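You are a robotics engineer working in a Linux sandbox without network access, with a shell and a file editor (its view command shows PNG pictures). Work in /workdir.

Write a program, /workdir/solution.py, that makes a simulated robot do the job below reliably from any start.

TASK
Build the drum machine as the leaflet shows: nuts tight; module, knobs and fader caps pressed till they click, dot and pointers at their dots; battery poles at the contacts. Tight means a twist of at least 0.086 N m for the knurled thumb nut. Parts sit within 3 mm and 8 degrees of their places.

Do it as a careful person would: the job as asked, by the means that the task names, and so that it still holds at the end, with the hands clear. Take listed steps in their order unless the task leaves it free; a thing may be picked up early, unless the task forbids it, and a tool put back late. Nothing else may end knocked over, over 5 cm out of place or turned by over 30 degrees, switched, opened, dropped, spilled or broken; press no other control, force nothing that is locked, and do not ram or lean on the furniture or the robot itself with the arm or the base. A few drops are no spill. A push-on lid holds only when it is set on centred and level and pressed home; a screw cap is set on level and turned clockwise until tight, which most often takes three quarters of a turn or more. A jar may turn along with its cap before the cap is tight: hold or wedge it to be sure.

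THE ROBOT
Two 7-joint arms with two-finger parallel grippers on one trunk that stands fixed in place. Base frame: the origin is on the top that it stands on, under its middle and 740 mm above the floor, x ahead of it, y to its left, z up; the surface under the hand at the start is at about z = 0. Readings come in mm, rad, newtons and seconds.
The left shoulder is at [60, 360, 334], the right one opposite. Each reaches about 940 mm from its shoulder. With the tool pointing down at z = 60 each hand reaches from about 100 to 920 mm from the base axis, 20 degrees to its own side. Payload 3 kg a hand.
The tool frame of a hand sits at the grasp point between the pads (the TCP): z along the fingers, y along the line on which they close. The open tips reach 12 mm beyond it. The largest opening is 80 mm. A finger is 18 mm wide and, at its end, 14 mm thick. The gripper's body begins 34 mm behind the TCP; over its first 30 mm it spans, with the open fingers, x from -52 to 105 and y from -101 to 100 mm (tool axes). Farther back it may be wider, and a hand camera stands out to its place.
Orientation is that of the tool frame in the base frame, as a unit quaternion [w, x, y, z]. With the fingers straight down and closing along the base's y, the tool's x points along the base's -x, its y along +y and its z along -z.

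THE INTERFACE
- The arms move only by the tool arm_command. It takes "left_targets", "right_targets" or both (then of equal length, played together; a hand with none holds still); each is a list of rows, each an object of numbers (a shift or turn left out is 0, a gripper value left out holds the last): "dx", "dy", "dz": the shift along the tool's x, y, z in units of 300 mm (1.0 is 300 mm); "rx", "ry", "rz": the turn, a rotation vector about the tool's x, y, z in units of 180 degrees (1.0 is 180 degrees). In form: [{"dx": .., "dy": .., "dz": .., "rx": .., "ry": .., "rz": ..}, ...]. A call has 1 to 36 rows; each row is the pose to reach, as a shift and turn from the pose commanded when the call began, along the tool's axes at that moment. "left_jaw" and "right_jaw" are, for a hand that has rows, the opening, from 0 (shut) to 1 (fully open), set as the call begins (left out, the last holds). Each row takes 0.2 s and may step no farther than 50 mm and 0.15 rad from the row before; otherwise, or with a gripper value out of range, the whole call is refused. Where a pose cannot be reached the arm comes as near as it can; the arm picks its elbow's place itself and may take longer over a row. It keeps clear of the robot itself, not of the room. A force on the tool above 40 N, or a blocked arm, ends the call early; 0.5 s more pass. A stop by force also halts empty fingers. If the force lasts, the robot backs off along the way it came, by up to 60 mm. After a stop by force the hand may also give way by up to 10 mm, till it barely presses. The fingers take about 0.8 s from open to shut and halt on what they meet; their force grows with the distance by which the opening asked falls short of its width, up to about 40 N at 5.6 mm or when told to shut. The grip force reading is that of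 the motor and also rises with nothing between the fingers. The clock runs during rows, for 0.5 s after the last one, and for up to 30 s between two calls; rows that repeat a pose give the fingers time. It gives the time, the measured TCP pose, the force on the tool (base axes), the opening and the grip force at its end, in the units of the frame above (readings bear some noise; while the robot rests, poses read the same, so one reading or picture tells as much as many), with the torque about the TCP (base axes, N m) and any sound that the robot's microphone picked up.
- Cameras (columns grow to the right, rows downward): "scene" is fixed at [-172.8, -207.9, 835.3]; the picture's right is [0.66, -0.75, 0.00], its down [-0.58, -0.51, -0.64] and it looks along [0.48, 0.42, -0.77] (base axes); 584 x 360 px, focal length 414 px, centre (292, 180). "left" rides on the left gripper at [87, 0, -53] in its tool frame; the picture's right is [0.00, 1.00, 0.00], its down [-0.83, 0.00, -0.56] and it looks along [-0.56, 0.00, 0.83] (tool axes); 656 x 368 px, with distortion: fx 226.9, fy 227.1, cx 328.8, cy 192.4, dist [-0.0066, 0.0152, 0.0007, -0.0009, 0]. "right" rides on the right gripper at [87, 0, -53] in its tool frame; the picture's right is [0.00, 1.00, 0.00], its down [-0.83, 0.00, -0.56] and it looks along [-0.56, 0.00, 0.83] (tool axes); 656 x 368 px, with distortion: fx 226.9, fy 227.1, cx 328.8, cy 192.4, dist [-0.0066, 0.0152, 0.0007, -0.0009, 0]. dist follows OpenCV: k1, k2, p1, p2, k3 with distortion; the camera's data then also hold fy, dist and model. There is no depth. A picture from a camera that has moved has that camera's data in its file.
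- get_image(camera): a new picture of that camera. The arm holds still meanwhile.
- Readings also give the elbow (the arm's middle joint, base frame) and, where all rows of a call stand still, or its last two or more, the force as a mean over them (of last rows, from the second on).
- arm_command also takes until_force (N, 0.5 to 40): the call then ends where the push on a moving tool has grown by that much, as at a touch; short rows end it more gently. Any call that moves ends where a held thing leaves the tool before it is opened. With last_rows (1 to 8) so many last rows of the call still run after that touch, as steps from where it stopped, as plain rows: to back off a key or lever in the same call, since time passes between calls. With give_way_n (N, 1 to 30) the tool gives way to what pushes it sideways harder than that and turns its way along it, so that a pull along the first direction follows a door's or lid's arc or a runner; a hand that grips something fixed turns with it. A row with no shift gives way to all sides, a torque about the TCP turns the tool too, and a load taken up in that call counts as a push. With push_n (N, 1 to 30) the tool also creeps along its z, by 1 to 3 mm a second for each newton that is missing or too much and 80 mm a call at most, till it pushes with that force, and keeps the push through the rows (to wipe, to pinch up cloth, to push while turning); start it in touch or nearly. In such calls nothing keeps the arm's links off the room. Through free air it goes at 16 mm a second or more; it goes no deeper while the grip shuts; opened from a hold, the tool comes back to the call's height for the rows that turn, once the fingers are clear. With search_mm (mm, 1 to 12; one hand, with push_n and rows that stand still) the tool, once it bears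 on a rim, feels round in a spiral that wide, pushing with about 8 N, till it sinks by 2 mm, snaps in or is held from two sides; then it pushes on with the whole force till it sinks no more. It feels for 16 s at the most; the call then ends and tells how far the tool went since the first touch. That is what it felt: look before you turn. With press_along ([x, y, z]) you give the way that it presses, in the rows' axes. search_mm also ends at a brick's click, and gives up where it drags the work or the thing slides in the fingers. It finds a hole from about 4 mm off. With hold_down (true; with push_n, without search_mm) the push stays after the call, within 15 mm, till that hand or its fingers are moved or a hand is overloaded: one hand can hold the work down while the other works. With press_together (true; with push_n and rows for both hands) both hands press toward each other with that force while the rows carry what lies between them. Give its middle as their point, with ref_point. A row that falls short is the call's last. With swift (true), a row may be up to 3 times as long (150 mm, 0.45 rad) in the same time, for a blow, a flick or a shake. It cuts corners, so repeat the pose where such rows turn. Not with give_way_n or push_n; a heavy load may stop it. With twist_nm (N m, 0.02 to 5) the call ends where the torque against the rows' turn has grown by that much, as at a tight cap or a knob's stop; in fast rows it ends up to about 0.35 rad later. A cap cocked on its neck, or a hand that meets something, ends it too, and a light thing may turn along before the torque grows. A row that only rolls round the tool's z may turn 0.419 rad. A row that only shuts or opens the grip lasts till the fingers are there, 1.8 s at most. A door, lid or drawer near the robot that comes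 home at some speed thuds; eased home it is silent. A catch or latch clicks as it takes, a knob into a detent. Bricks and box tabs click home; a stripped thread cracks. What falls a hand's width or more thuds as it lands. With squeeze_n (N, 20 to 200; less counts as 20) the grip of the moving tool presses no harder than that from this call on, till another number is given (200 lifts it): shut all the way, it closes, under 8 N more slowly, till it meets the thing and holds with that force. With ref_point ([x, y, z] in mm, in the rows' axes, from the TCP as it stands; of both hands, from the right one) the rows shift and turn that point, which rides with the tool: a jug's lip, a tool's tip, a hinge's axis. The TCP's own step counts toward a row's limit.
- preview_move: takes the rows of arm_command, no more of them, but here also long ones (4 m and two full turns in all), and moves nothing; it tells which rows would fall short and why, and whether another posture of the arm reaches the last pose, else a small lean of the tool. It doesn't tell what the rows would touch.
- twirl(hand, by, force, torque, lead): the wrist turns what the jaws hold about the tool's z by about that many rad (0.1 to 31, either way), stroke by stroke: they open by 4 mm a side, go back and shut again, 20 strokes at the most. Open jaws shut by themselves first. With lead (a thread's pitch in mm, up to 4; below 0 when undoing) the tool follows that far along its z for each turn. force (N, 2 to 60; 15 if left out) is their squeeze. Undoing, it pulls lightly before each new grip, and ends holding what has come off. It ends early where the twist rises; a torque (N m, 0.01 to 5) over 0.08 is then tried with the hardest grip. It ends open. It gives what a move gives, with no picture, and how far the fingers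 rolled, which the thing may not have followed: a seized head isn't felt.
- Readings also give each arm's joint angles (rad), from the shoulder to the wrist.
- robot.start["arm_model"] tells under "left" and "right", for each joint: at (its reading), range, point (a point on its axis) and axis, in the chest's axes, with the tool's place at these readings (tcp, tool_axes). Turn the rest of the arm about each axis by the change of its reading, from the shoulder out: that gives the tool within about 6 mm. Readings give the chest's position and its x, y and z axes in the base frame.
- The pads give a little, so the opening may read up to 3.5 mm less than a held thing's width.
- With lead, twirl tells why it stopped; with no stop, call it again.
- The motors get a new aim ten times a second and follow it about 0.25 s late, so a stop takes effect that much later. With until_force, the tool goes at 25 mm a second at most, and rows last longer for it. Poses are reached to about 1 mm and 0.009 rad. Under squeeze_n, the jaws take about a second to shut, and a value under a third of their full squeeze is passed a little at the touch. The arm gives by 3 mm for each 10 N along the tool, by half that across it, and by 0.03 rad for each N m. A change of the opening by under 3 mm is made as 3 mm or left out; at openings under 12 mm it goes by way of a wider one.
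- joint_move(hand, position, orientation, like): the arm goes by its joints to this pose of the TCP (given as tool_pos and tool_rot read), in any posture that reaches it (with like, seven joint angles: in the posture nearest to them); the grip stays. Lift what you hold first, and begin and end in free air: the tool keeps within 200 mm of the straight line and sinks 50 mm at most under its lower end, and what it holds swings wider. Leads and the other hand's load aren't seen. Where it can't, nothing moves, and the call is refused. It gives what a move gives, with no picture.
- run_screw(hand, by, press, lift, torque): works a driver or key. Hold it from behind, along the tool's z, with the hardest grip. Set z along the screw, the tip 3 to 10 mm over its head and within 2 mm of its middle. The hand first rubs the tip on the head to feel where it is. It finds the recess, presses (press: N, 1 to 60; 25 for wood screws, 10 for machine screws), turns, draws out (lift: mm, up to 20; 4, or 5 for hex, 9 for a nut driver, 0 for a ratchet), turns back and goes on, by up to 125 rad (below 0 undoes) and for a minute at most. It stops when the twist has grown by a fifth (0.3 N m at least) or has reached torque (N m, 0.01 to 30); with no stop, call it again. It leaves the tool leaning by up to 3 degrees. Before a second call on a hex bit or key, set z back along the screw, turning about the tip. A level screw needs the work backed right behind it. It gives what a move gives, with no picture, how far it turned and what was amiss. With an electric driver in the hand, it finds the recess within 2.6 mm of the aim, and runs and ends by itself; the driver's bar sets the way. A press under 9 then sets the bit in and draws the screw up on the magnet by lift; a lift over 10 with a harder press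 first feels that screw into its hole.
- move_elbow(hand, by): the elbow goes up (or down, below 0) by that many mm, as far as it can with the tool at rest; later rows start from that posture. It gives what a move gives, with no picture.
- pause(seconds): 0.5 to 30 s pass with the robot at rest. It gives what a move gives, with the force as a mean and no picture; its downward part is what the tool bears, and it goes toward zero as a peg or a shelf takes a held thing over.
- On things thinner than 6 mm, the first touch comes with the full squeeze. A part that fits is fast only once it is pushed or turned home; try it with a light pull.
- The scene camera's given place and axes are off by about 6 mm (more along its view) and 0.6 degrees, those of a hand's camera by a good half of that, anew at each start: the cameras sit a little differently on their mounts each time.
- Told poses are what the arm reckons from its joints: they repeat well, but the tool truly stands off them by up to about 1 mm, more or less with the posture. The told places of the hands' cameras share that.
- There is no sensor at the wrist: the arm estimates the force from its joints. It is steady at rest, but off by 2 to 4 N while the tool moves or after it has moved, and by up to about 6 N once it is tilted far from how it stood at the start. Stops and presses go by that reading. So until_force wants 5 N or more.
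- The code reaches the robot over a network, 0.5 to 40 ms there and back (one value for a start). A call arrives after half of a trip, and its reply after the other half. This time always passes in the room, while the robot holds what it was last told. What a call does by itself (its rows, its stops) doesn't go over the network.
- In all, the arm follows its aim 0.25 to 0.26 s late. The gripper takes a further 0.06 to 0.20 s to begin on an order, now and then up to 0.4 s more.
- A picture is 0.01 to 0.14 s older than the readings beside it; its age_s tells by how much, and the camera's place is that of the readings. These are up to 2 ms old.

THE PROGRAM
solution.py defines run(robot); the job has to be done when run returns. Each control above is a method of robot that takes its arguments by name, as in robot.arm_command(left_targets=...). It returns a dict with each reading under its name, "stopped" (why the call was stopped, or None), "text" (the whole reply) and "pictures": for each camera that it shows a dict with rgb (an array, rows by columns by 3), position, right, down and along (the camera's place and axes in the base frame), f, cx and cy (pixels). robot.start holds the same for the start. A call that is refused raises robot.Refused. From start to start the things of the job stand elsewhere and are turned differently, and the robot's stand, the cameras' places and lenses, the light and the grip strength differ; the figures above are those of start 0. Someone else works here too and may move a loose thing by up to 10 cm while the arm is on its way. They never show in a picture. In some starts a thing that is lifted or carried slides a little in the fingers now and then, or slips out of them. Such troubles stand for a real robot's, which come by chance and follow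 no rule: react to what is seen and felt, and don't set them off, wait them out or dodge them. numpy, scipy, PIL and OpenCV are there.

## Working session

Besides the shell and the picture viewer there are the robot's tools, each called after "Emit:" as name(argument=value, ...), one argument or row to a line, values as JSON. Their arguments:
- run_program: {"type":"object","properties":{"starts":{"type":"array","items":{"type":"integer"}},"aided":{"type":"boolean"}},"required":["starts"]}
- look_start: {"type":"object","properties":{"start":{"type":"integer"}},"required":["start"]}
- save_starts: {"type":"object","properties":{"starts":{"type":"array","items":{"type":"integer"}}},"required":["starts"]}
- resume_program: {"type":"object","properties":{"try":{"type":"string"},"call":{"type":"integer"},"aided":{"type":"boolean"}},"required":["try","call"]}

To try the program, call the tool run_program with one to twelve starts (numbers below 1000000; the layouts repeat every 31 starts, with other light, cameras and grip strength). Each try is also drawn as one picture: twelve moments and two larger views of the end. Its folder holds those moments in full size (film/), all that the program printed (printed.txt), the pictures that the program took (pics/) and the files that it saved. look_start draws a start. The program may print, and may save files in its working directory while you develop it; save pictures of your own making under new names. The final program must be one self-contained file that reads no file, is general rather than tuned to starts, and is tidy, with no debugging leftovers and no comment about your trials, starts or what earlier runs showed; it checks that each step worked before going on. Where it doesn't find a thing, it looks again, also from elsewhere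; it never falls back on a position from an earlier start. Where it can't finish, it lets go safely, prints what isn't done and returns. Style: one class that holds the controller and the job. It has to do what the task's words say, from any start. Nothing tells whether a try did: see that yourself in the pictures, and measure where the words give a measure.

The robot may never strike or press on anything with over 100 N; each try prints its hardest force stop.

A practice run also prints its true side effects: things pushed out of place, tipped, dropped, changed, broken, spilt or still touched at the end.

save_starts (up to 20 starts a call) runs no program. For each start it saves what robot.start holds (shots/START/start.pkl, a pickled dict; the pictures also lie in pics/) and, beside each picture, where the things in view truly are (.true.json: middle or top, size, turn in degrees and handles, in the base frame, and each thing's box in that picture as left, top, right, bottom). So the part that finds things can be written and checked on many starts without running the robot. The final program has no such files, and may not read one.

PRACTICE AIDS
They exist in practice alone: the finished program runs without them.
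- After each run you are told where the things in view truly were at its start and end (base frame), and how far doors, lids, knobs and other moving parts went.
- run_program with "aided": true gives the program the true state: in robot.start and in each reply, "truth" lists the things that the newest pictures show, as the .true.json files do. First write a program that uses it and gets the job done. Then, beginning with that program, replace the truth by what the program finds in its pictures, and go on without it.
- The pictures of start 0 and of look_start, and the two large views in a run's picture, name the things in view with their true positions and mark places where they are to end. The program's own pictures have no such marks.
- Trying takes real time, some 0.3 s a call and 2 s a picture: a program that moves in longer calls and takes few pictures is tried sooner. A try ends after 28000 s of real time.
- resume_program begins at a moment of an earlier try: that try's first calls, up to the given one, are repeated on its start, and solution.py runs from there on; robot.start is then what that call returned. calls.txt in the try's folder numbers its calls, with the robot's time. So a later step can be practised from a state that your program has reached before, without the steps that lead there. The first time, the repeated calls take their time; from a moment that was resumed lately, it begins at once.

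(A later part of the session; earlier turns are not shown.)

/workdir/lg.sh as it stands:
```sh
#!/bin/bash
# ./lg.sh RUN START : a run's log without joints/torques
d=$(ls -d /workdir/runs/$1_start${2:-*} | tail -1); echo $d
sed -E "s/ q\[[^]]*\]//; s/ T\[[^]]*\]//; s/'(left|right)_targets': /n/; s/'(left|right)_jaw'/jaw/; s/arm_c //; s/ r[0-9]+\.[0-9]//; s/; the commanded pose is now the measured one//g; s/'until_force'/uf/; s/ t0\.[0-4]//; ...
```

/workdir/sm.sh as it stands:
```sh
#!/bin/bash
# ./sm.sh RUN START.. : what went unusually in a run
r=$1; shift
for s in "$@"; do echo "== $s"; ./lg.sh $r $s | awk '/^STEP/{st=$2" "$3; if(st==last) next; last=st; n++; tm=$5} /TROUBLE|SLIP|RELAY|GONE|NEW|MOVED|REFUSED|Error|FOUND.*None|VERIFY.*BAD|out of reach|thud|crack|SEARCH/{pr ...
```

```bash
cd /workdir; W=200 ./sm.sh 055 1018 1019 1020 1021 1022 1023 | sed -E 's/head pan.*//; s/@ .*//'
```

```text
== 1018
[0 module] RELAY left module
[1 battery] MOVED battery orange [438.96 401.04] [433.4 388.3]
[5 pad] MOVED pad blue [169.85 -301.05] [172.47 -307.08]
[5 pad] RELAY left pad
[5 pad] MOVED pad yellow [248.86 -184.06] [239.02 -183.24]
[6 pad] RELAY left pad
[18 cap] RELAY right cap
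[18 cap]  REFUSED joint_move {} the cap slipped out of the fingers to [324.94 14.51 89.58] q [0.96 0.23 -0.01 2.53 0. 0.38 0.86] from [0.84 0.23 -0. 2.53 -0.02 0.38 0.85] other [-0.85 -0.14 1.77 1.1 0
[18 cap] TROUBLE attempt the cap slipped out of the fingers 
[18 cap] SLIP cap from [483.54 -161.72] at [367.5 -16.1 90.4]
[18 cap] SEARCH ('cap', 'orange') [('right', np.float64(369.0), np.float64(-17.9), 300.0)]
[18 cap] NEW cap orange [396.33 -36.57] 0.85
last step 18 cap t1040 real time 1726 cpu 62 calls 601
== 1019
[0 module] RELAY left module
[1 battery] MOVED battery orange [419.52 335.91] [409.25 333.4 ]
[7 pad] RELAY left pad
[8 plate] RELAY right plate
[12 nut] RELAY left nut
last step 18 cap t1095 real time 1758 cpu 62 calls 599
== 1020
[0 module] RELAY left module
[1 battery] MOVED pad red [439.11 47.35] [439.76 40.43]
[1 battery] RELAY right battery
[1 battery] MOVED pad red [439.76 40.43] [441.76 48.2 ]
[1 battery] MOVED battery orange [440.24 261.27] [441.14 270.36]
[6 pad]  REFUSED joint_move {} joint_move was refused: it found no way there; nothing moved to [82.54 -192.78 94.01] q [-1.1 0.43 -0.39 2.43 0. -0.05 0.4 ] from [-1.16 0.23 -0.08 2.3 0.03 0.61 0.23] o
[6 pad]  REFUSED joint_move {} joint_move was refused: it found no way there; nothing moved to [82.54 -192.78 94.01] q [-1.1 0.43 -0.39 2.43 0. -0.05 0.4 ] from [-1.18 0.33 -0.19 2.37 -0.01 0.27 0.33]
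[6 pad]  REFUSED joint_move {} joint_move was refused: it found no way there; nothing moved to [82.54 -192.78 94.01] q [-1.1 0.43 -0.39 2.43 0. -0.05 0.4 ] from [-1.16 0.37 -0.28 2.4 -0.04 0.11 0.4 ] 
[6 pad]  #200 l {uf: 12, n4, jaw: 64.0} -> [55.8 -218. 50.4] y-109.1 t27.3 F[0.1, 1.5, -0.4] w63.9 g0.1 t307 STOP stopped in row 3 (left hand): the arm was blocked left hand out of reach, approached a
[6 pad] TROUBLE attempt the left hand did not arrive: stopped in row 3 (left hand): the arm was blocked 
[6 pad]  REFUSED joint_move {} joint_move was refused: it found no way there; nothing moved to [52.34 -110.35 115. ] q [-1.56 0.18 -0.02 2.5 0.01 0.46 2.33] from [-1.24 0.08 -0.2 2.48 0.04 0.58 0.11] 
[6 pad]  REFUSED joint_move {} joint_move was refused: it found no way there; nothing moved to [86.08 -112.45 137.47] q [-1.4 0.13 -0.11 2.49 0.02 0.52 1.22] from [-1.24 0.08 -0.2 2.48 0.04 0.58 0.11]
[6 pad]  REFUSED joint_move {} joint_move was refused: it found no way there; nothing moved to [52.34 -110.35 115. ] q [-1.56 0.18 -0.02 2.5 0.01 0.46 2.33] from [-1.21 0.11 -0.26 2.49 0.05 0.55 0.65]
[6 pad]  REFUSED joint_move {} joint_move was refused: it found no way there; nothing moved to [77.43 -112.27 131.8 ] q [-1.44 0.14 -0.09 2.49 0.02 0.51 1.5 ] from [-1.21 0.11 -0.26 2.49 0.05 0.55 0.6
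[6 pad]  REFUSED joint_move {} joint_move was refused: it found no way there; nothing moved to [90.46 -112.44 140.31] q [-1.38 0.12 -0.12 2.49 0.02 0.53 1.08] from [-1.21 0.11 -0.26 2.49 0.05 0.55 0.6
[6 pad]  REFUSED joint_move {} joint_move was refused: it found no way there; nothing moved to [52.34 -110.35 115. ] q [-1.56 0.18 -0.02 2.5 0.01 0.46 2.33] from [-1.29 0.12 -0.19 2.49 0.04 0.53 0.87]
[6 pad]  REFUSED joint_move {} joint_move was refused: it found no way there; nothing moved to [75.28 -112.19 130.39] q [-1.45 0.15 -0.08 2.49 0.02 0.5 1.57] from [-1.29 0.12 -0.19 2.49 0.04 0.53 0.87
[6 pad]  REFUSED joint_move {} joint_move was refused: it found no way there; nothing moved to [86.08 -112.45 137.47] q [-1.4 0.13 -0.11 2.49 0.02 0.52 1.22] from [-1.29 0.12 -0.19 2.49 0.04 0.53 0.87
[6 pad]  REFUSED joint_move {} joint_move was refused: it found no way there; nothing moved to [52.34 -110.35 115. ] q [-1.56 0.18 -0.02 2.5 0.01 0.46 2.33] from [-0.79 0.17 -0.7 2.48 0.22 0.54 1.08] 
[6 pad]  REFUSED joint_move {} joint_move was refused: it found no way there; nothing moved to [68.91 -111.86 126.16] q [-1.48 0.16 -0.07 2.5 0.02 0.49 1.78] from [-0.79 0.17 -0.7 2.48 0.22 0.54 1.08]
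[6 pad]  REFUSED joint_move {} joint_move was refused: it found no way there; nothing moved to [77.43 -112.27 131.8 ] q [-1.44 0.14 -0.09 2.49 0.02 0.51 1.5 ] from [-0.79 0.17 -0.7 2.48 0.22 0.54 1.08
[6 pad]  REFUSED joint_move {} joint_move was refused: it found no way there; nothing moved to [52.34 -110.35 115. ] q [-1.56 0.18 -0.02 2.5 0.01 0.46 2.33] from [-0.6 0.25 -0.89 2.48 0.36 0.54 1.32] 
[6 pad]  REFUSED joint_move {} joint_move was refused: it found no way there; nothing moved to [64.71 -111.56 123.35] q [-1.5 0.16 -0.06 2.5 0.01 0.48 1.92] from [-0.6 0.25 -0.89 2.48 0.36 0.54 1.32] 
[6 pad]  REFUSED joint_move {} joint_move was refused: it found no way there; nothing moved to [52.34 -110.35 115. ] q [-1.56 0.18 -0.02 2.5 0.01 0.46 2.33] from [-0.51 0.32 -0.99 2.47 0.52 0.55 1.56]
[6 pad]  REFUSED joint_move {} joint_move was refused: it found no way there; nothing moved to [58.48 -111.02 119.16] q [-1.53 0.17 -0.04 2.5 0.01 0.47 2.12] from [-0.51 0.32 -0.99 2.47 0.52 0.55 1.56
[6 pad]  REFUSED joint_move {} joint_move was refused: it found no way there; nothing moved to [52.23 -146.08 115.48] q [-1.56 0.26 -0.02 2.38 0.01 0.51 2.33] from [-0.45 0.42 -1.06 2.46 0.7 0.58 1.84
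[6 pad]  REFUSED joint_move {} joint_move was refused: it found no way there; nothing moved to [45.54 -118.98 134.28] q [-0.51 0.34 -1.04 2.42 0.44 0.64 1.32] from [-0.21 0.34 -1.33 2.47 0.56 0.66 1.9
[6 pad]  REFUSED joint_move {} joint_move was refused: it found no way there; nothing moved to [49.06 -114.22 147.93] q [-0.34 0.34 -1.2 2.45 0.51 0.65 1.66] from [-0.21 0.34 -1.33 2.47 0.56 0.66 1.94
[6 pad]  REFUSED joint_move {} joint_move was refused: it found no way there; nothing moved to [45.54 -118.98 134.28] q [-0.51 0.34 -1.04 2.42 0.44 0.64 1.32] from [-0.32 0.39 -1.22 2.44 0.57 0.67 1.5
[6 pad]  REFUSED joint_move {} joint_move was refused: it found no way there; nothing moved to [-17.66 -110.35 115. ] q [-0.66 0.39 -1. 2.44 0.64 0.57 3.31] from [-1.3 0.08 -0.14 2.48 0.03 0.58 -0.68]
[6 pad]  REFUSED joint_move {} joint_move was refused: it found no way there; nothing moved to [59.55 -103.16 111.16] q [-0.98 0.24 -0.57 2.46 0.34 0.58 1.32] from [-1.3 0.08 -0.14 2.48 0.03 0.58 -0.6
[6 pad]  REFUSED joint_move {} joint_move was refused: it found no way there; nothing moved to [-17.66 -110.35 115. ] q [-0.66 0.39 -1. 2.44 0.64 0.57 3.31] from [-1.15 0.15 -0.34 2.47 0.18 0.58 0.29]
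[6 pad]  REFUSED joint_move {} joint_move was refused: it found no way there; nothing moved to [41.54 -103.01 106.13] q [-0.9 0.27 -0.67 2.46 0.41 0.58 1.8 ] from [-1.15 0.15 -0.34 2.47 0.18 0.58 0.29
[6 pad]  REFUSED joint_move {} joint_move was refused: it found no way there; nothing moved to [69.43 -103.65 115.46] q [-1.02 0.21 -0.51 2.47 0.29 0.58 1.04] from [-1.15 0.15 -0.34 2.47 0.18 0.58 0.2
[6 pad]  REFUSED joint_move {} joint_move was refused: it found no way there; nothing moved to [83.58 -104.83 123.63] q [-1.09 0.18 -0.42 2.47 0.23 0.58 0.63] from [-1.15 0.15 -0.34 2.47 0.18 0.58 0.2
[6 pad]  REFUSED joint_move {} joint_move was refused: it found no way there; nothing moved to [-17.66 -110.35 115. ] q [-0.66 0.39 -1. 2.44 0.64 0.57 3.31] from [-0.71 0.24 -0.79 2.46 0.39 0.61 0.52]
[6 pad]  REFUSED joint_move {} joint_move was refused: it found no way there; nothing moved to [36.26 -103.16 105.33] q [-0.88 0.28 -0.7 2.46 0.43 0.58 1.94] from [-0.71 0.24 -0.79 2.46 0.39 0.61 0.52
[6 pad]  REFUSED joint_move {} joint_move was refused: it found no way there; nothing moved to [62.05 -103.26 112.14] q [-0.99 0.23 -0.56 2.46 0.32 0.58 1.25] from [-0.71 0.24 -0.79 2.46 0.39 0.61 0.5
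[6 pad]  REFUSED joint_move {} joint_move was refused: it found no way there; nothing moved to [74.24 -103.99 117.97] q [-1.05 0.2 -0.48 2.47 0.27 0.58 0.9 ] from [-0.71 0.24 -0.79 2.46 0.39 0.61 0.52
[6 pad]  REFUSED joint_move {} joint_move was refused: it found no way there; nothing moved to [-17.66 -110.35 115. ] q [-0.66 0.39 -1. 2.44 0.64 0.57 3.31] from [-0.58 0.32 -0.93 2.45 0.54 0.64 0.79]
[6 pad]  REFUSED joint_move {} joint_move was refused: it found no way there; nothing moved to [28.25 -103.57 104.68] q [-0.85 0.3 -0.75 2.45 0.46 0.58 2.14] from [-0.58 0.32 -0.93 2.45 0.54 0.64 0.79
[6 pad]  REFUSED joint_move {} joint_move was refused: it found no way there; nothing moved to [51.93 -102.97 108.6 ] q [-0.95 0.25 -0.62 2.46 0.37 0.58 1.52] from [-0.58 0.32 -0.93 2.45 0.54 0.64 0.7
[6 pad]  REFUSED joint_move {} joint_move was refused: it found no way there; nothing moved to [62.05 -103.26 112.14] q [-0.99 0.23 -0.56 2.46 0.32 0.58 1.25] from [-0.58 0.32 -0.93 2.45 0.54 0.64 0.7
[6 pad]  REFUSED joint_move {} joint_move was refused: it found no way there; nothing moved to [-17.66 -110.35 115. ] q [-0.66 0.39 -1. 2.44 0.64 0.57 3.31] from [-0.47 0.42 -1.05 2.43 0.7 0.69 1.06] 
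[6 pad]  REFUSED joint_move {} joint_move was refused: it found no way there; nothing moved to [22.87 -103.96 104.64] q [-0.83 0.31 -0.78 2.45 0.48 0.58 2.28] from [-0.47 0.42 -1.05 2.43 0.7 0.69 1.06
[6 pad]  REFUSED joint_move {} joint_move was refused: it found no way there; nothing moved to [41.54 -103.01 106.13] q [-0.9 0.27 -0.67 2.46 0.41 0.58 1.8 ] from [-0.47 0.42 -1.05 2.43 0.7 0.69 1.06]
[6 pad]  REFUSED joint_move {} joint_move was refused: it found no way there; nothing moved to [51.93 -102.97 108.6 ] q [-0.95 0.25 -0.62 2.46 0.37 0.58 1.52] from [-0.47 0.42 -1.05 2.43 0.7 0.69 1.06
[6 pad]  REFUSED joint_move {} joint_move was refused: it found no way there; nothing moved to [-17.66 -110.35 115. ] q [-0.66 0.39 -1. 2.44 0.64 0.57 3.31] from [-0.39 0.55 -1.16 2.41 0.86 0.77 1.34]
[6 pad]  REFUSED joint_move {} joint_move was refused: it found no way there; nothing moved to [14.74 -104.75 105.17] q [-0.8 0.33 -0.82 2.45 0.51 0.57 2.49] from [-0.39 0.55 -1.16 2.41 0.86 0.77 1.34
[6 pad]  REFUSED joint_move {} joint_move was refused: it found no way there; nothing moved to [30.93 -103.41 104.82] q [-0.86 0.3 -0.73 2.46 0.45 0.58 2.07] from [-0.39 0.55 -1.16 2.41 0.86 0.77 1.34
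[6 pad]  REFUSED joint_move {} joint_move was refused: it found no way there; nothing moved to [38.91 -103.07 105.69] q [-0.89 0.28 -0.69 2.46 0.42 0.58 1.87] from [-0.39 0.55 -1.16 2.41 0.86 0.77 1.3
[6 pad]  REFUSED joint_move {} joint_move was refused: it found no way there; nothing moved to [-17.66 -110.35 115. ] q [-0.66 0.39 -1. 2.44 0.64 0.57 3.31] from [-0.35 0.68 -1.23 2.4 0.99 0.85 1.64] 
[6 pad]  REFUSED joint_move {} joint_move was refused: it found no way there; nothing moved to [9.31 -105.4 105.94] q [-0.77 0.34 -0.85 2.45 0.53 0.57 2.62] from [-0.35 0.68 -1.23 2.4 0.99 0.85 1.64] 
[6 pad]  REFUSED joint_move {} joint_move was refused: it found no way there; nothing moved to [22.87 -103.96 104.64] q [-0.83 0.31 -0.78 2.45 0.48 0.58 2.28] from [-0.35 0.68 -1.23 2.4 0.99 0.85 1.64
[6 pad]  REFUSED joint_move {} joint_move was refused: it found no way there; nothing moved to [-17.66 -110.35 115. ] q [-0.66 0.39 -1. 2.44 0.64 0.57 3.31] from [-0.31 0.83 -1.29 2.38 1.12 0.96 1.95]
[6 pad]  REFUSED joint_move {} joint_move was refused: it found no way there; nothing moved to [1.16 -106.6 107.74] q [-0.74 0.35 -0.9 2.45 0.56 0.57 2.83] from [-0.31 0.83 -1.29 2.38 1.12 0.96 1.95] 
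[6 pad]  REFUSED joint_move {} joint_move was refused: it found no way there; nothing moved to [12.03 -105.06 105.52] q [-0.78 0.33 -0.84 2.45 0.52 0.57 2.56] from [-0.31 0.83 -1.29 2.38 1.12 0.96 1.9
[6 pad]  REFUSED joint_move {} joint_move was refused: it found no way there; nothing moved to [-17.66 -110.35 115. ] q [-0.66 0.39 -1. 2.44 0.64 0.57 3.31] from [-0.27 1.04 -1.38 2.37 1.27 1.11 2.27]
[6 pad]  REFUSED joint_move {} joint_move was refused: it found no way there; nothing moved to [-4.25 -107.53 109.37] q [-0.72 0.37 -0.93 2.45 0.59 0.57 2.97] from [-0.27 1.04 -1.38 2.37 1.27 1.11 2.2
[6 pad]  #239 l {n5} -> [-4.1 -107.3 109.5] y67.8 t1.7 F[-0.6, 1.8, 0.5] w69.0 g0.0 t359 left hand out of reach, approached as far as the arm can: row 5 (row 5: the arm would meet the robot's body; sh
[6 pad]  REFUSED joint_move {} joint_move was refused: it found no way there; nothing moved to [3.1 -110.53 118.16] q [-0.32 0.86 -1.33 2.35 1.06 1. 2.13] from [-0.24 1.38 -1.49 2.35 1.48 1.4 2.52] ot
[6 pad]  REFUSED joint_move {} joint_move was refused: it found no way there; nothing moved to [-6.06 -100.98 108.96] q [-0.28 1.12 -1.41 2.35 1.27 1.2 2.33] from [-0.24 1.38 -1.49 2.35 1.48 1.4 2.52]
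[6 pad]  #241 l {n3} -> [-4.1 -107.3 109.5] y67.8 t1.7 F[-0.4, 1.8, 0.5] w69.0 g0.0 t361 left hand out of reach, approached as far as the arm can: row 1 (row 1: the arm would meet the robot's body; sh
[6 pad]  #254 r {n2} -> [55.2 -171. 119.9] y43.7 F[1.0, 1.0, 1.1] w32.6 g0.0 t390 right hand out of reach, approached as far as the arm can: row 2 (row 2: the arm would meet the robot's body; short by
[6 pad] TROUBLE attempt neither hand can bring the pad to its seat 
[6 pad] TROUBLE attempt neither hand can bring the pad to its seat 
[6 pad]  REFUSED joint_move {} joint_move was refused: it found no way there; nothing moved to [52.85 -109.1 115. ] q [-1.63 0.18 0.04 2.5 -0.02 0.46 2.35] from [-0.53 0.41 -0.99 2.42 0.65 0.58 1.4 ] 
[6 pad]  REFUSED joint_move {} joint_move was refused: it found no way there; nothing moved to [52.87 -117.62 115.14] q [-1.62 0.2 0.03 2.48 -0.01 0.47 2.07] from [-0.53 0.41 -0.99 2.42 0.65 0.58 1.4 
[6 pad]  REFUSED joint_move {} joint_move was refused: it found no way there; nothing moved to [52.88 -144.82 115.49] q [-1.62 0.25 0.03 2.38 -0.02 0.5 2.35] from [-0.41 0.44 -1.09 2.46 0.74 0.6 1.82]
[6 pad] TROUBLE attempt neither hand can bring the pad to its seat 
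[6 pad]  REFUSED joint_move {} joint_move was refused: it found no way there; nothing moved to [76.91 -102.52 144.53] q [-1.6 0.09 0.06 2.53 -0.01 0.53 1.25] from [-1.52 0.07 0.08 2.48 -0. 0.58 0.13] 
[6 pad]  REFUSED joint_move {} joint_move was refused: it found no way there; nothing moved to [76.91 -102.52 144.53] q [-1.6 0.09 0.06 2.53 -0.01 0.53 1.25] from [-1.5 0.08 0.01 2.5 0.01 0.56 0.65] o
[6 pad]  REFUSED joint_move {} joint_move was refused: it found no way there; nothing moved to [90.16 -105.21 149.39] q [-1.58 0.08 0.07 2.51 -0.01 0.54 0.92] from [-1.5 0.08 0.01 2.5 0.01 0.56 0.65] 
[6 pad]  REFUSED joint_move {} joint_move was refused: it found no way there; nothing moved to [76.91 -102.52 144.53] q [-1.6 0.09 0.06 2.53 -0.01 0.53 1.25] from [-0.79 0.11 -0.71 2.52 0.14 0.55 0.89
[6 pad]  REFUSED joint_move {} joint_move was refused: it found no way there; nothing moved to [72.09 -122.49 138.73] q [-1.59 0.15 0.04 2.46 -0. 0.53 1.52] from [-0.43 0.19 -1.06 2.52 0.33 0.56 1.01]
[6 pad]  REFUSED joint_move {} joint_move was refused: it found no way there; nothing moved to [45.05 -117.24 129.87] q [-0.54 0.35 -1.02 2.42 0.43 0.64 1.25] from [-0.19 0.35 -1.35 2.47 0.57 0.67 1.9
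[6 pad]  REFUSED joint_move {} joint_move was refused: it found no way there; nothing moved to [48.4 -112.7 143.96] q [-0.36 0.35 -1.18 2.45 0.5 0.66 1.59] from [-0.19 0.35 -1.35 2.47 0.57 0.67 1.94] 
[6 pad]  REFUSED joint_move {} joint_move was refused: it found no way there; nothing moved to [45.05 -117.24 129.87] q [-0.54 0.35 -1.02 2.42 0.43 0.64 1.25] from [-0.33 0.39 -1.22 2.44 0.57 0.68 1.5
[6 pad] TROUBLE attempt neither hand can bring the pad to its seat 
[6 pad]  REFUSED joint_move {} joint_move was refused: it found no way there; nothing moved to [52.8 -109.14 115. ] q [-1.56 0.18 -0.03 2.5 0.01 0.46 2.33] from [-0.53 0.41 -0.99 2.42 0.64 0.59 1.41] 
[6 pad]  REFUSED joint_move {} joint_move was refused: it found no way there; nothing moved to [52.87 -117.55 115.09] q [-1.57 0.2 -0.02 2.48 0. 0.47 2.06] from [-0.53 0.41 -0.99 2.42 0.64 0.59 1.41] 
[6 pad]  REFUSED joint_move {} joint_move was refused: it found no way there; nothing moved to [45.42 -123.21 136.64] q [-1.15 0.17 -0.44 2.46 0.14 0.53 0.49] from [-0.48 0.49 -1.08 2.37 0.72 0.71 0.4
[6 pad]  REFUSED joint_move {} joint_move was refused: it found no way there; nothing moved to [50.11 -167.34 119.29] q [-1.48 0.3 -0.11 2.3 0.04 0.55 -0.53] from [-0.39 0.42 -1.16 2.42 0.66 0.65 0.14
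[6 pad]  REFUSED joint_move {} joint_move was refused: it found no way there; nothing moved to [46.32 -144.07 129.09] q [-1.3 0.23 -0.28 2.38 0.1 0.54 0.01] from [-0.39 0.42 -1.16 2.42 0.66 0.65 0.14]
[6 pad]  REFUSED joint_move {} joint_move was refused: it found no way there; nothing moved to [45.49 -132.26 133.68] q [-1.21 0.2 -0.37 2.42 0.12 0.54 0.29] from [-0.39 0.42 -1.16 2.42 0.66 0.65 0.14
[6 pad]  REFUSED joint_move {} joint_move was refused: it found no way there; nothing moved to [50.11 -167.34 119.29] q [-1.48 0.3 -0.11 2.3 0.04 0.55 -0.53] from [-0.49 0.43 -1.06 2.37 0.63 0.65 -0.2
[6 pad]  REFUSED joint_move {} joint_move was refused: it found no way there; nothing moved to [47.44 -152.8 125.39] q [-1.37 0.26 -0.22 2.35 0.07 0.54 -0.19] from [-0.49 0.43 -1.06 2.37 0.63 0.65 -0.
[6 pad]  REFUSED joint_move {} joint_move was refused: it found no way there; nothing moved to [50.11 -167.34 119.29] q [-1.48 0.3 -0.11 2.3 0.04 0.55 -0.53] from [-0.61 0.44 -0.94 2.33 0.58 0.63 -0.5
[6 pad] TROUBLE attempt neither hand can bring the pad to its seat 
[6 pad]  #409 l {uf: 12, n4, jaw: 64.0} -> [48.7 -221.1 28.2] y-107.9 t20.1 F[0.9, 1.4, 1.2] w63.9 g0.1 t675 left hand out of reach, approached as far as the arm can: row 3 (row 3: the arm would meet 
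[6 pad] TROUBLE attempt the left hand did not arrive: it fell short 
[6 pad]  REFUSED joint_move {} joint_move was refused: it found no way there; nothing moved to [43.31 -117.92 130.17] q [-0.54 0.35 -1.02 2.42 0.43 0.65 1.24] from [-0.2 0.36 -1.35 2.47 0.57 0.68 1.93
[6 pad]  REFUSED joint_move {} joint_move was refused: it found no way there; nothing moved to [46.5 -113.48 144.5 ] q [-0.37 0.35 -1.18 2.44 0.5 0.66 1.58] from [-0.2 0.36 -1.35 2.47 0.57 0.68 1.93] 
[6 pad]  REFUSED joint_move {} joint_move was refused: it found no way there; nothing moved to [43.31 -117.92 130.17] q [-0.54 0.35 -1.02 2.42 0.43 0.65 1.24] from [-0.33 0.39 -1.22 2.44 0.56 0.68 1.5
[6 pad]  REFUSED joint_move {} joint_move was refused: it found no way there; nothing moved to [8.73 -125. 209.59] q [-1.83 0. 0.15 2.41 -0. 0.72 -0.87] from [-0.41 0.43 -1.21 2.31 0.65 0.77 -1.29] ot
[6 pad] TROUBLE attempt neither hand can bring the pad to its seat 
[6 pad] TROUBLE attempt the fingers did not shut on the pad 
[6 pad]  REFUSED joint_move {} joint_move was refused: it found no way there; nothing moved to [52.95 -158.49 114.98] q [-1.58 0.29 0. 2.33 0. 0.52 0.61] from [-1.39 0.31 -0.18 2.31 0.11 0.54 0.25] ot
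[6 pad]  REFUSED joint_move {} joint_move was refused: it found no way there; nothing moved to [52.36 -106.83 115. ] q [-1.56 0.17 -0.02 2.51 0.01 0.45 2.33] from [-0.49 0.45 -1.03 2.41 0.69 0.61 1.3 
[6 pad]  REFUSED joint_move {} joint_move was refused: it found no way there; nothing moved to [52.42 -115.29 115.14] q [-1.57 0.19 -0.02 2.48 0.01 0.47 2.06] from [-0.49 0.45 -1.03 2.41 0.69 0.61 1.3
[6 pad]  REFUSED joint_move {} joint_move was refused: it found no way there; nothing moved to [52.36 -106.83 115. ] q [-1.56 0.17 -0.02 2.51 0.01 0.45 2.33] from [-0.41 0.46 -1.1 2.44 0.76 0.62 1.6 ]
[6 pad]  REFUSED joint_move {} joint_move was refused: it found no way there; nothing moved to [52.25 -142.54 115.48] q [-1.56 0.25 -0.02 2.39 0.01 0.5 2.33] from [-0.35 0.48 -1.15 2.46 0.8 0.63 1.78]
[6 pad]  REFUSED joint_move {} joint_move was refused: it found no way there; nothing moved to [25.32 -198.91 93.5 ] q [-1.99 0.46 0.4 2.42 0.39 -0.18 -0.63] from [-0.86 0.08 -0.57 2.49 0.07 0.58 -0.7
[6 pad]  REFUSED joint_move {} joint_move was refused: it found no way there; nothing moved to [81.68 -160.26 117.8 ] q [-1.39 0.26 -0.11 2.46 0.22 0.22 -0.67] from [-0.86 0.08 -0.57 2.49 0.07 0.58 -0
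[6 pad]  REFUSED joint_move {} joint_move was refused: it found no way there; nothing moved to [25.32 -198.91 93.5 ] q [-1.99 0.46 0.4 2.42 0.39 -0.18 -0.63] from [-1.12 0.17 -0.35 2.48 0.15 0.4 -0.68
[6 pad]  REFUSED joint_move {} joint_move was refused: it found no way there; nothing moved to [70.58 -170.04 107.97] q [-1.52 0.3 -0. 2.45 0.26 0.13 -0.66] from [-1.12 0.17 -0.35 2.48 0.15 0.4 -0.68]
[6 pad]  REFUSED joint_move {} joint_move was refused: it found no way there; nothing moved to [87.08 -154.95 123.18] q [-1.32 0.24 -0.17 2.46 0.2 0.27 -0.67] from [-1.12 0.17 -0.35 2.48 0.15 0.4 -0.6
[6 pad]  REFUSED joint_move {} joint_move was refused: it found no way there; nothing moved to [25.32 -198.91 93.5 ] q [-1.99 0.46 0.4 2.42 0.39 -0.18 -0.63] from [-1.13 0.3 -0.34 2.43 0.55 0.22 -0.89
[6 pad]  REFUSED joint_move {} joint_move was refused: it found no way there; nothing moved to [52.85 -183.13 97.03] q [-1.72 0.37 0.17 2.44 0.31 -0. -0.64] from [-1.13 0.3 -0.34 2.43 0.55 0.22 -0.89]
[6 pad]  REFUSED joint_move {} joint_move was refused: it found no way there; nothing moved to [25.32 -198.91 93.5 ] q [-1.99 0.46 0.4 2.42 0.39 -0.18 -0.63] from [-1.47 0.39 -0. 2.35 0.98 0.03 -1.16]
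[6 pad] RELAY left pad
[8 plate] SEARCH ('plate', 'cream') ()
[8 plate]  REFUSED joint_move {} joint_move was refused: it found no way there; nothing moved to [266.98 152.72 92.42] q [1.17 0.51 -1.61 2.94 1.2 0.55 1.65] from [1.35 0.07 -1. 2.3 0.09 0.81 0.82] ot
[8 plate]  REFUSED joint_move {} joint_move was refused: it found no way there; nothing moved to [266.98 152.72 92.42] q [1.17 0.51 -1.61 2.94 1.2 0.55 1.65] from [1.28 0.28 -1.33 2.63 0.63 0.67 1.24]
[8 plate]  REFUSED joint_move {} joint_move was refused: it found no way there; nothing moved to [266.98 152.72 92.42] q [1.17 0.51 -1.61 2.94 1.2 0.55 1.65] from [1.23 0.41 -1.48 2.79 0.94 0.61 1.44]
[8 plate]  REFUSED joint_move {} joint_move was refused: it found no way there; nothing moved to [327.86 188.83 90.91] q [1.21 0.45 -1.53 2.86 1.05 0.59 1.54] from [1.23 0.41 -1.48 2.79 0.94 0.61 1.44
[8 plate]  REFUSED joint_move {} joint_move was refused: it found no way there; nothing moved to [266.98 152.72 92.42] q [1.17 0.51 -1.61 2.94 1.2 0.55 1.65] from [1.23 0.31 -1.62 2.9 0.89 0.45 1.68] 
[8 plate]  REFUSED joint_move {} joint_move was refused: it found no way there; nothing moved to [336.45 82.57 182. ] q [1.12 0.64 -1.81 2.67 0.86 0.86 -1.31] from [0.81 -0.11 -0.99 2.83 -0.25 0.39 0.
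[8 plate]  REFUSED joint_move {} joint_move was refused: it found no way there; nothing moved to [266.45 152.57 137. ] q [1.36 0.8 -1.83 2.96 1.15 0.87 -1.45] from [1.12 0.63 -1.82 2.67 0.85 0.85 -1.2
[8 plate]  REFUSED joint_move {} joint_move was refused: it found no way there; nothing moved to [266.45 152.57 137. ] q [1.36 0.8 -1.83 2.96 1.15 0.87 -1.45] from [1.24 0.71 -1.83 2.82 1. 0.86 -1.38]
[12 nut] RELAY left nut
[16 knob] RELAY left knob
last step 18 cap t1686 real time 2539 cpu 126 calls 968
== 1021
[0 module] TROUBLE attempt the fingers did not shut on the module 
[0 module] GONE module purple [467.76 303.99]
[0 module] NEW module purple [464.81 247.89] 0.9
[1 battery] MOVED battery orange [448.08 566.58] [445.07 553.48]
[5 pad] RELAY left pad
[6 pad] RELAY left pad
[8 plate] RELAY left plate
[12 nut] TROUBLE attempt the nut does not come over its seat 
[12 nut] TROUBLE attempt the nut does not come over its seat 
[12 nut] RELAY right nut
[12 nut] TROUBLE attempt the nut has to be taken anew 
[12 nut] TROUBLE attempt the nut does not come over its seat 
[12 nut] TROUBLE attempt the nut does not come over its seat 
[12 nut] RELAY right nut
[12 nut] TROUBLE attempt the nut has to be taken anew 
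[12 nut] TROUBLE attempt the nut does not come over its seat 
[12 nut] TROUBLE attempt the nut does not come over its seat 
[12 nut] RELAY right nut
[12 nut] TROUBLE attempt the nut has to be taken anew 
[12 nut] TROUBLE attempt the nut does not come over its seat 
[12 nut] TROUBLE attempt the nut does not come over its seat 
[12 nut] RELAY right nut
[12 nut] TROUBLE attempt the nut has to be taken anew 
last step 18 cap t1448 real time 2399 cpu 110 calls 900
== 1022
[1 battery] MOVED battery orange [571.8 315.32] [578.5 306.4]
[1 battery] MOVED battery orange [568.59 317.33] [578.28 306.15]
[5 pad] RELAY left pad
[7 pad] RELAY left pad
[8 plate] RELAY right plate
[12 nut]  REFUSED joint_move {} the nut slipped out of the fingers to [283.67 15.03 112.48] q [0.49 0.45 -1.34 2.63 0.88 0.59 -0.53] from [-0.96 0.77 -0.14 1.63 0.15 0.75 0.27] other [0.22 -0.13 -1.16
[12 nut] TROUBLE attempt the nut slipped out of the fingers 
[12 nut] SLIP nut from [364.64 -297.68] at [384.8 -246.9 74.2]
[12 nut] SEARCH ('nut', 'yellow') [('left', np.float64(380.7), np.float64(-249.0), 300.0)]
[12 nut] NEW nut yellow [379.03 -260.75] 0.82
last step 18 cap t1063 real time 1770 cpu 56 calls 579
== 1023
[1 battery] RELAY left battery
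[1 battery] MOVED battery orange [419.68 -0.25] [426.02 -8.4 ]
[6 pad] RELAY right pad
[7 pad] NEW knob black [121.97 118.88] 0.79
[7 pad] MOVED knob black [121.97 118.88] [114.83 119.33]
[8 plate] RELAY left plate
[8 plate] MOVED knob black [293.39 99.95] [288.69 93.63]
[8 plate] GONE knob black [114.83 119.33]
[12 nut] RELAY left nut
[13 knob] MOVED knob black [288.69 93.63] [292.82 100.03]
[15 knob] RELAY right knob
last step 18 cap t1173 real time 2000 cpu 66 calls 688
```

```bash
cd /workdir; sed -i 's#/TROUBLE|SLIP|RELAY|GONE|NEW|MOVED|REFUSED|Error#/TROUBLE|SLIP|RELAY|GONE|NEW|STOP.*(40 N|above|blocked)|Error#' sm.sh; for s in 1014 1022; do grep -B2 "force.*40\|40 N" runs/055_start$s/log.txt | grep -v "REFUSED" | sed -E 's/head pan[^|]*//; s/\|\|.*//; s/ q\[[^]]*\]//' | cut -c1-330 | awk '/STOP/{c++} c<=3' | head -12; echo; done; for s in 1012 1023; do grep "^STEP\|TRUTH drum machine case" runs/055_start$s/log.txt | awk '/^STEP/{st=$2" "$3; next} {print st, $5,$6,$7,$8,$9,$10}' | tr '\n' ';'; echo; done
```

```text
  ALIGNED [ 0.24  0.09  0.21 -0.02  0.17  0.02]
  #105 arm_c r {'until_force': 9, 'right_targets': 7} -> [313.5 113.7  46.2] y23.2 t0.1 F[-1.5, -0.3, -0.1] T[-0.07, -0.09, 0.12] w25.0 g42.0 t187 r1.9 STOP stopped in row 5 (right hand): the force on the tool changed by as much as was asked; the commanded pose now lies on the row's line, as far along as the tool got stopped in 
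  #106 arm_c r {'push_n': 8, 'search_mm': 3, 'right_targets': 3} -> [311.3 112.2  40.1] y22.7 t0.2 F[-0.7, -1.2, 1.4] T[-0.13, -0.27, 0.04] w25.0 g41.5 t198 r15.7 STOP stopped in row 3 (right hand): the force on the tool passed its limit at 40 N (the readings are from after the stop); the commanded pose is now the measured one t
  INSERTED battery foot-rest 0.6 off [-2.44 -1.29  0.59 -0.19 -0.33 -0.47]
  #107 arm_c r {'right_targets': 1, 'right_jaw': 28.8} -> [311.3 113.1  40.3] y22.5 t0.3 F[-1.1, -0.5, 0.2] T[-0.07, -0.25, -0.01] w29.2 g0.1 t200 r2.2  stops so far: 1, the hardest at 40 N
  #108 arm_c r {'right_targets': 4} -> [311.5 113.   96.8] y22.5 t0.3 F[-1.2, -1.3, -1.3] T[0.2, -0.08, 0.16] w29.2 g0.1 t201 r1.5  stops so far: 1, the hardest at 40 N
--
STEP 2 pad blue t201 real 284 call 109
  HOVER left [ 275.41 -233.79   -0.  ] y-0.0 t0.0 grip [ 0.  0. 23.] y-90.0 t0.0 w 42 cost 0.6
  #110 joint r {} -> [ 602.8 -179.   451.2] y-11.5 t0.3 F[-2.0, 0.5, -0.3] T[-0.13, -0.25, -0.02] w29.2 g0.0 t204 r2.3  stops so far: 1, the hardest at 40 N
  #111 joint r {} -> [ 297.1 -767.5  693. ] y-54.5 t7.1 F[0.3, 0.7, -1.0] T[-0.02, -0.12, 0.12] w29.2 g0.1 t206 r1.8  stops so far: 1, the hardest at 40 N
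  #112 joint l {} -> [628.3 213.8 496.1] y-20.3 t0.2 F[0.9, -0.3, -0.6] T[0.15, 0.35, -0.02] w21.8 g0.0 t208 r1.8  stops so far: 1, the hardest at 40 N

  #68 arm_c l {'left_targets': 3} -> [342.3   5.5  46.7] y88.2 t0.2 F[0.3, -1.3, 0.1] T[0.15, 0.15, -0.16] w17.2 g30.1 t116 r2.1  
  ALIGNED [-0.25 -0.1  -0.    0.07  0.    0.15]
  #69 arm_c l {'until_force': 9, 'left_targets': 6} -> [342.4   5.1  40.3] y88.2 t0.3 F[-0.7, 0.5, 0.8] T[-0.03, 0.0, -0.17] w17.2 g29.9 t117 r2.3 STOP stopped in row 5 (left hand): the force on the tool changed by as much as was asked; the commanded pose now lies on the row's line, as far along as the tool got stopped in row 5 
--
  #92 arm_c l {'left_targets': 3} -> [344.3  84.   54.4] y-91.6 t0.4 F[0.7, -2.0, 0.6] T[0.09, -0.07, -0.22] w25.2 g29.3 t156 r1.5  
  ALIGNED [ 0.11  0.05 -0.28 -0.24 -0.03 -0.21]
  #93 arm_c l {'until_force': 9, 'left_targets': 7} -> [344.1  84.1  40.3] y-91.7 t0.5 F[0.1, 0.0, 3.3] T[0.09, -0.11, 0.01] w25.2 g29.9 t158 r2.8  
--
  #171 arm_c l {'until_force': 9, 'left_targets': 4} -> [251.8  96.7  58.3] y-91.9 t0.3 F[-0.1, -0.3, 0.6] T[-0.21, -0.15, 0.02] w27.7 g29.8 t264 r2.0  
  INSERTED pad foot-rest 1.2 off [ 0.03  0.46  6.71 -0.08  0.13  0.05]
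  #172 arm_c l {'left_targets': 1, 'left_jaw': 32.7} -> [251.7  96.9  58.5] y-91.9 t0.2 F[-1.5, -1.4, 0.2] T[0.05, -0.28, -0.05] w36.9 g0.0 t265 r1.5 STOP stopped in row 1 (left hand): the force on the tool passed its limit at 40 N (the readings are from after the stop); the commanded pose is now the measured one stops so far: 1
  #173 arm_c l {'left_targets': 3} -> [252.3  97.   96.3] y-91.9 t0.3 F[-0.4, -0.4, 0.1] T[-0.16, 0.02, -0.03] w36.9 g0.1 t267 r1.2  stops so far: 1, the hardest at 40 N

 [276.0, 21.0, 26.0] -177.0 0 [0.0,;0 module [276.0, 21.0, 26.0] -177.0 0 [0.0,;1 battery [276.0, 21.0, 26.0] -177.0 0 [0.0,;2 pad [276.0, 21.0, 26.0] -177.0 0 [0.0,;3 pad [276.0, 21.0, 26.0] -177.0 0 [0.0,;4 pad [276.0, 21.0, 26.0] -177.0 0 [0.0,;5 pad [276.0, 21.0, 26.0] -177.0 0 [0.0,;6 pad [276.0, 21.0, 26.0] -177.0 0 [0.0,;7 pad [276.0, 21.0, 26.0] -177.0 0 [0.0,;8 plate [276.0, 21.0, 26.0] -177.0 0 [0.0,;9 nut [275.0, 21.0, 26.0] -178.0 0 [0.0,;10 nut [275.0, 21.0, 26.0] -177.0 0 [0.0,;11 nut [274.0, 22.0, 26.0] -178.0 0 [0.0,;12 nut [327.0, 58.0, 26.0] -178.0 0 [0.0,;13 knob [327.0, 58.0, 26.0] -178.0 0 [0.0,;14 knob [326.0, 57.0, 26.0] -178.0 0 [0.0,;15 knob [326.0, 57.0, 26.0] -178.0 0 [0.0,;16 knob [326.0, 57.0, 26.0] -178.0 0 [0.0,;17 cap [326.0, 58.0, 26.0] -178.0 0 [0.0,;18 cap [326.0, 58.0, 26.0] -178.0 0 [0.0,;
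 [320.0, 281.0, 26.0] -90.0 0 [0.0,;0 module [320.0, 281.0, 26.0] -90.0 0 [0.0,;1 battery [319.0, 281.0, 26.0] -90.0 0 [0.0,;2 pad [319.0, 281.0, 26.0] -90.0 0 [0.0,;3 pad [319.0, 281.0, 26.0] -90.0 0 [0.0,;4 pad [319.0, 281.0, 26.0] -90.0 0 [0.0,;5 pad [319.0, 281.0, 26.0] -90.0 0 [0.0,;6 pad [319.0, 281.0, 26.0] -90.0 0 [0.0,;7 pad [319.0, 281.0, 26.0] -90.0 0 [0.0,;8 plate [319.0, 281.0, 26.0] -90.0 0 [0.0,;9 nut [319.0, 281.0, 26.0] -90.0 0 [0.0,;10 nut [319.0, 281.0, 26.0] -90.0 0 [0.0,;11 nut [319.0, 280.0, 26.0] -90.0 0 [0.0,;12 nut [319.0, 280.0, 26.0] -90.0 0 [0.0,;13 knob [335.0, 270.0, 26.0] -80.0 0 [0.0,;14 knob [335.0, 270.0, 26.0] -80.0 0 [0.0,;15 knob [335.0, 270.0, 26.0] -80.0 0 [0.0,;16 knob [335.0, 270.0, 26.0] -80.0 0 [0.0,;17 cap [335.0, 270.0, 26.0] -80.0 0 [0.0,;18 cap [335.0, 270.0, 26.0] -80.0 0 [0.0,;
```

```bash
cd /workdir; ls; ls src; wc -l src/*.py; cat build.sh; cat lg.sh; cat sm.sh
```

```text
__pycache__
build.sh
dev
dg.sh
lg.sh
pics
runs
shots
sm.sh
solution.py
src
start0
tmp
00_head.py
10_geom.py
20_kin.py
25_room.py
30_motion.py
35_travel.py
40_vision.py
45_case.py
48_find.py
50_survey.py
55_plan.py
60_watch.py
65_handle.py
68_stray.py
70_job.py
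99_run.py
   183 src/00_head.py
    69 src/10_geom.py
    80 src/20_kin.py
    75 src/25_room.py
    68 src/30_motion.py
   257 src/35_travel.py
   164 src/40_vision.py
    61 src/45_case.py
   249 src/48_find.py
    91 src/50_survey.py
   210 src/55_plan.py
   171 src/60_watch.py
   198 src/65_handle.py
   155 src/68_stray.py
   222 src/70_job.py
     4 src/99_run.py
  2257 total
#!/bin/bash
# ./build.sh            -> final solution.py ; ./build.sh dev/x.py -> practice build with logging
cd /workdir
if [ -z "$1" ]; then cat src/[0-9]*.py > solution.py; else cat src/[0-9]*.py dev/base.py "$@" > solution.py; fi
cat src/[0-9]*.py > tmp/core.py
python3 -m py_compile solution.py && wc -l solution.py
#!/bin/bash
# ./lg.sh RUN START : a run's log without joints/torques
d=$(ls -d /workdir/runs/$1_start${2:-*} | tail -1); echo $d
sed -E "s/ q\[[^]]*\]//; s/ T\[[^]]*\]//; s/'(left|right)_targets': /n/; s/'(left|right)_jaw'/jaw/; s/arm_c //; s/ r[0-9]+\.[0-9]//; s/; the commanded pose is now the measured one//g; s/'until_force'/uf/; s/ t0\.[0-4]//; s/ +/ /g; s/stopped: [^|]*//; s/\[ /[/g; s/the force on the tool changed by as much as was asked[^|]*/TOUCH /; s/ \(the readings are from after the stop\)//; s/ *stops so far: [^|]*//" $d/log.txt
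#!/bin/bash
# ./sm.sh RUN START.. : what went unusually in a run
r=$1; shift
for s in "$@"; do echo "== $s"; ./lg.sh $r $s | awk '/^STEP/{st=$2" "$3; if(st==last) next; last=st; n++; tm=$5} /TROUBLE|SLIP|RELAY|GONE|NEW|STOP.*(40 N|above|blocked)|Error|FOUND.*None|VERIFY.*BAD|out of reach|thud|crack|SEARCH/{print "["st"] "$0} /real time/{print "last step", st, tm, $0}' | cut -c1-${W:-170}; done
```

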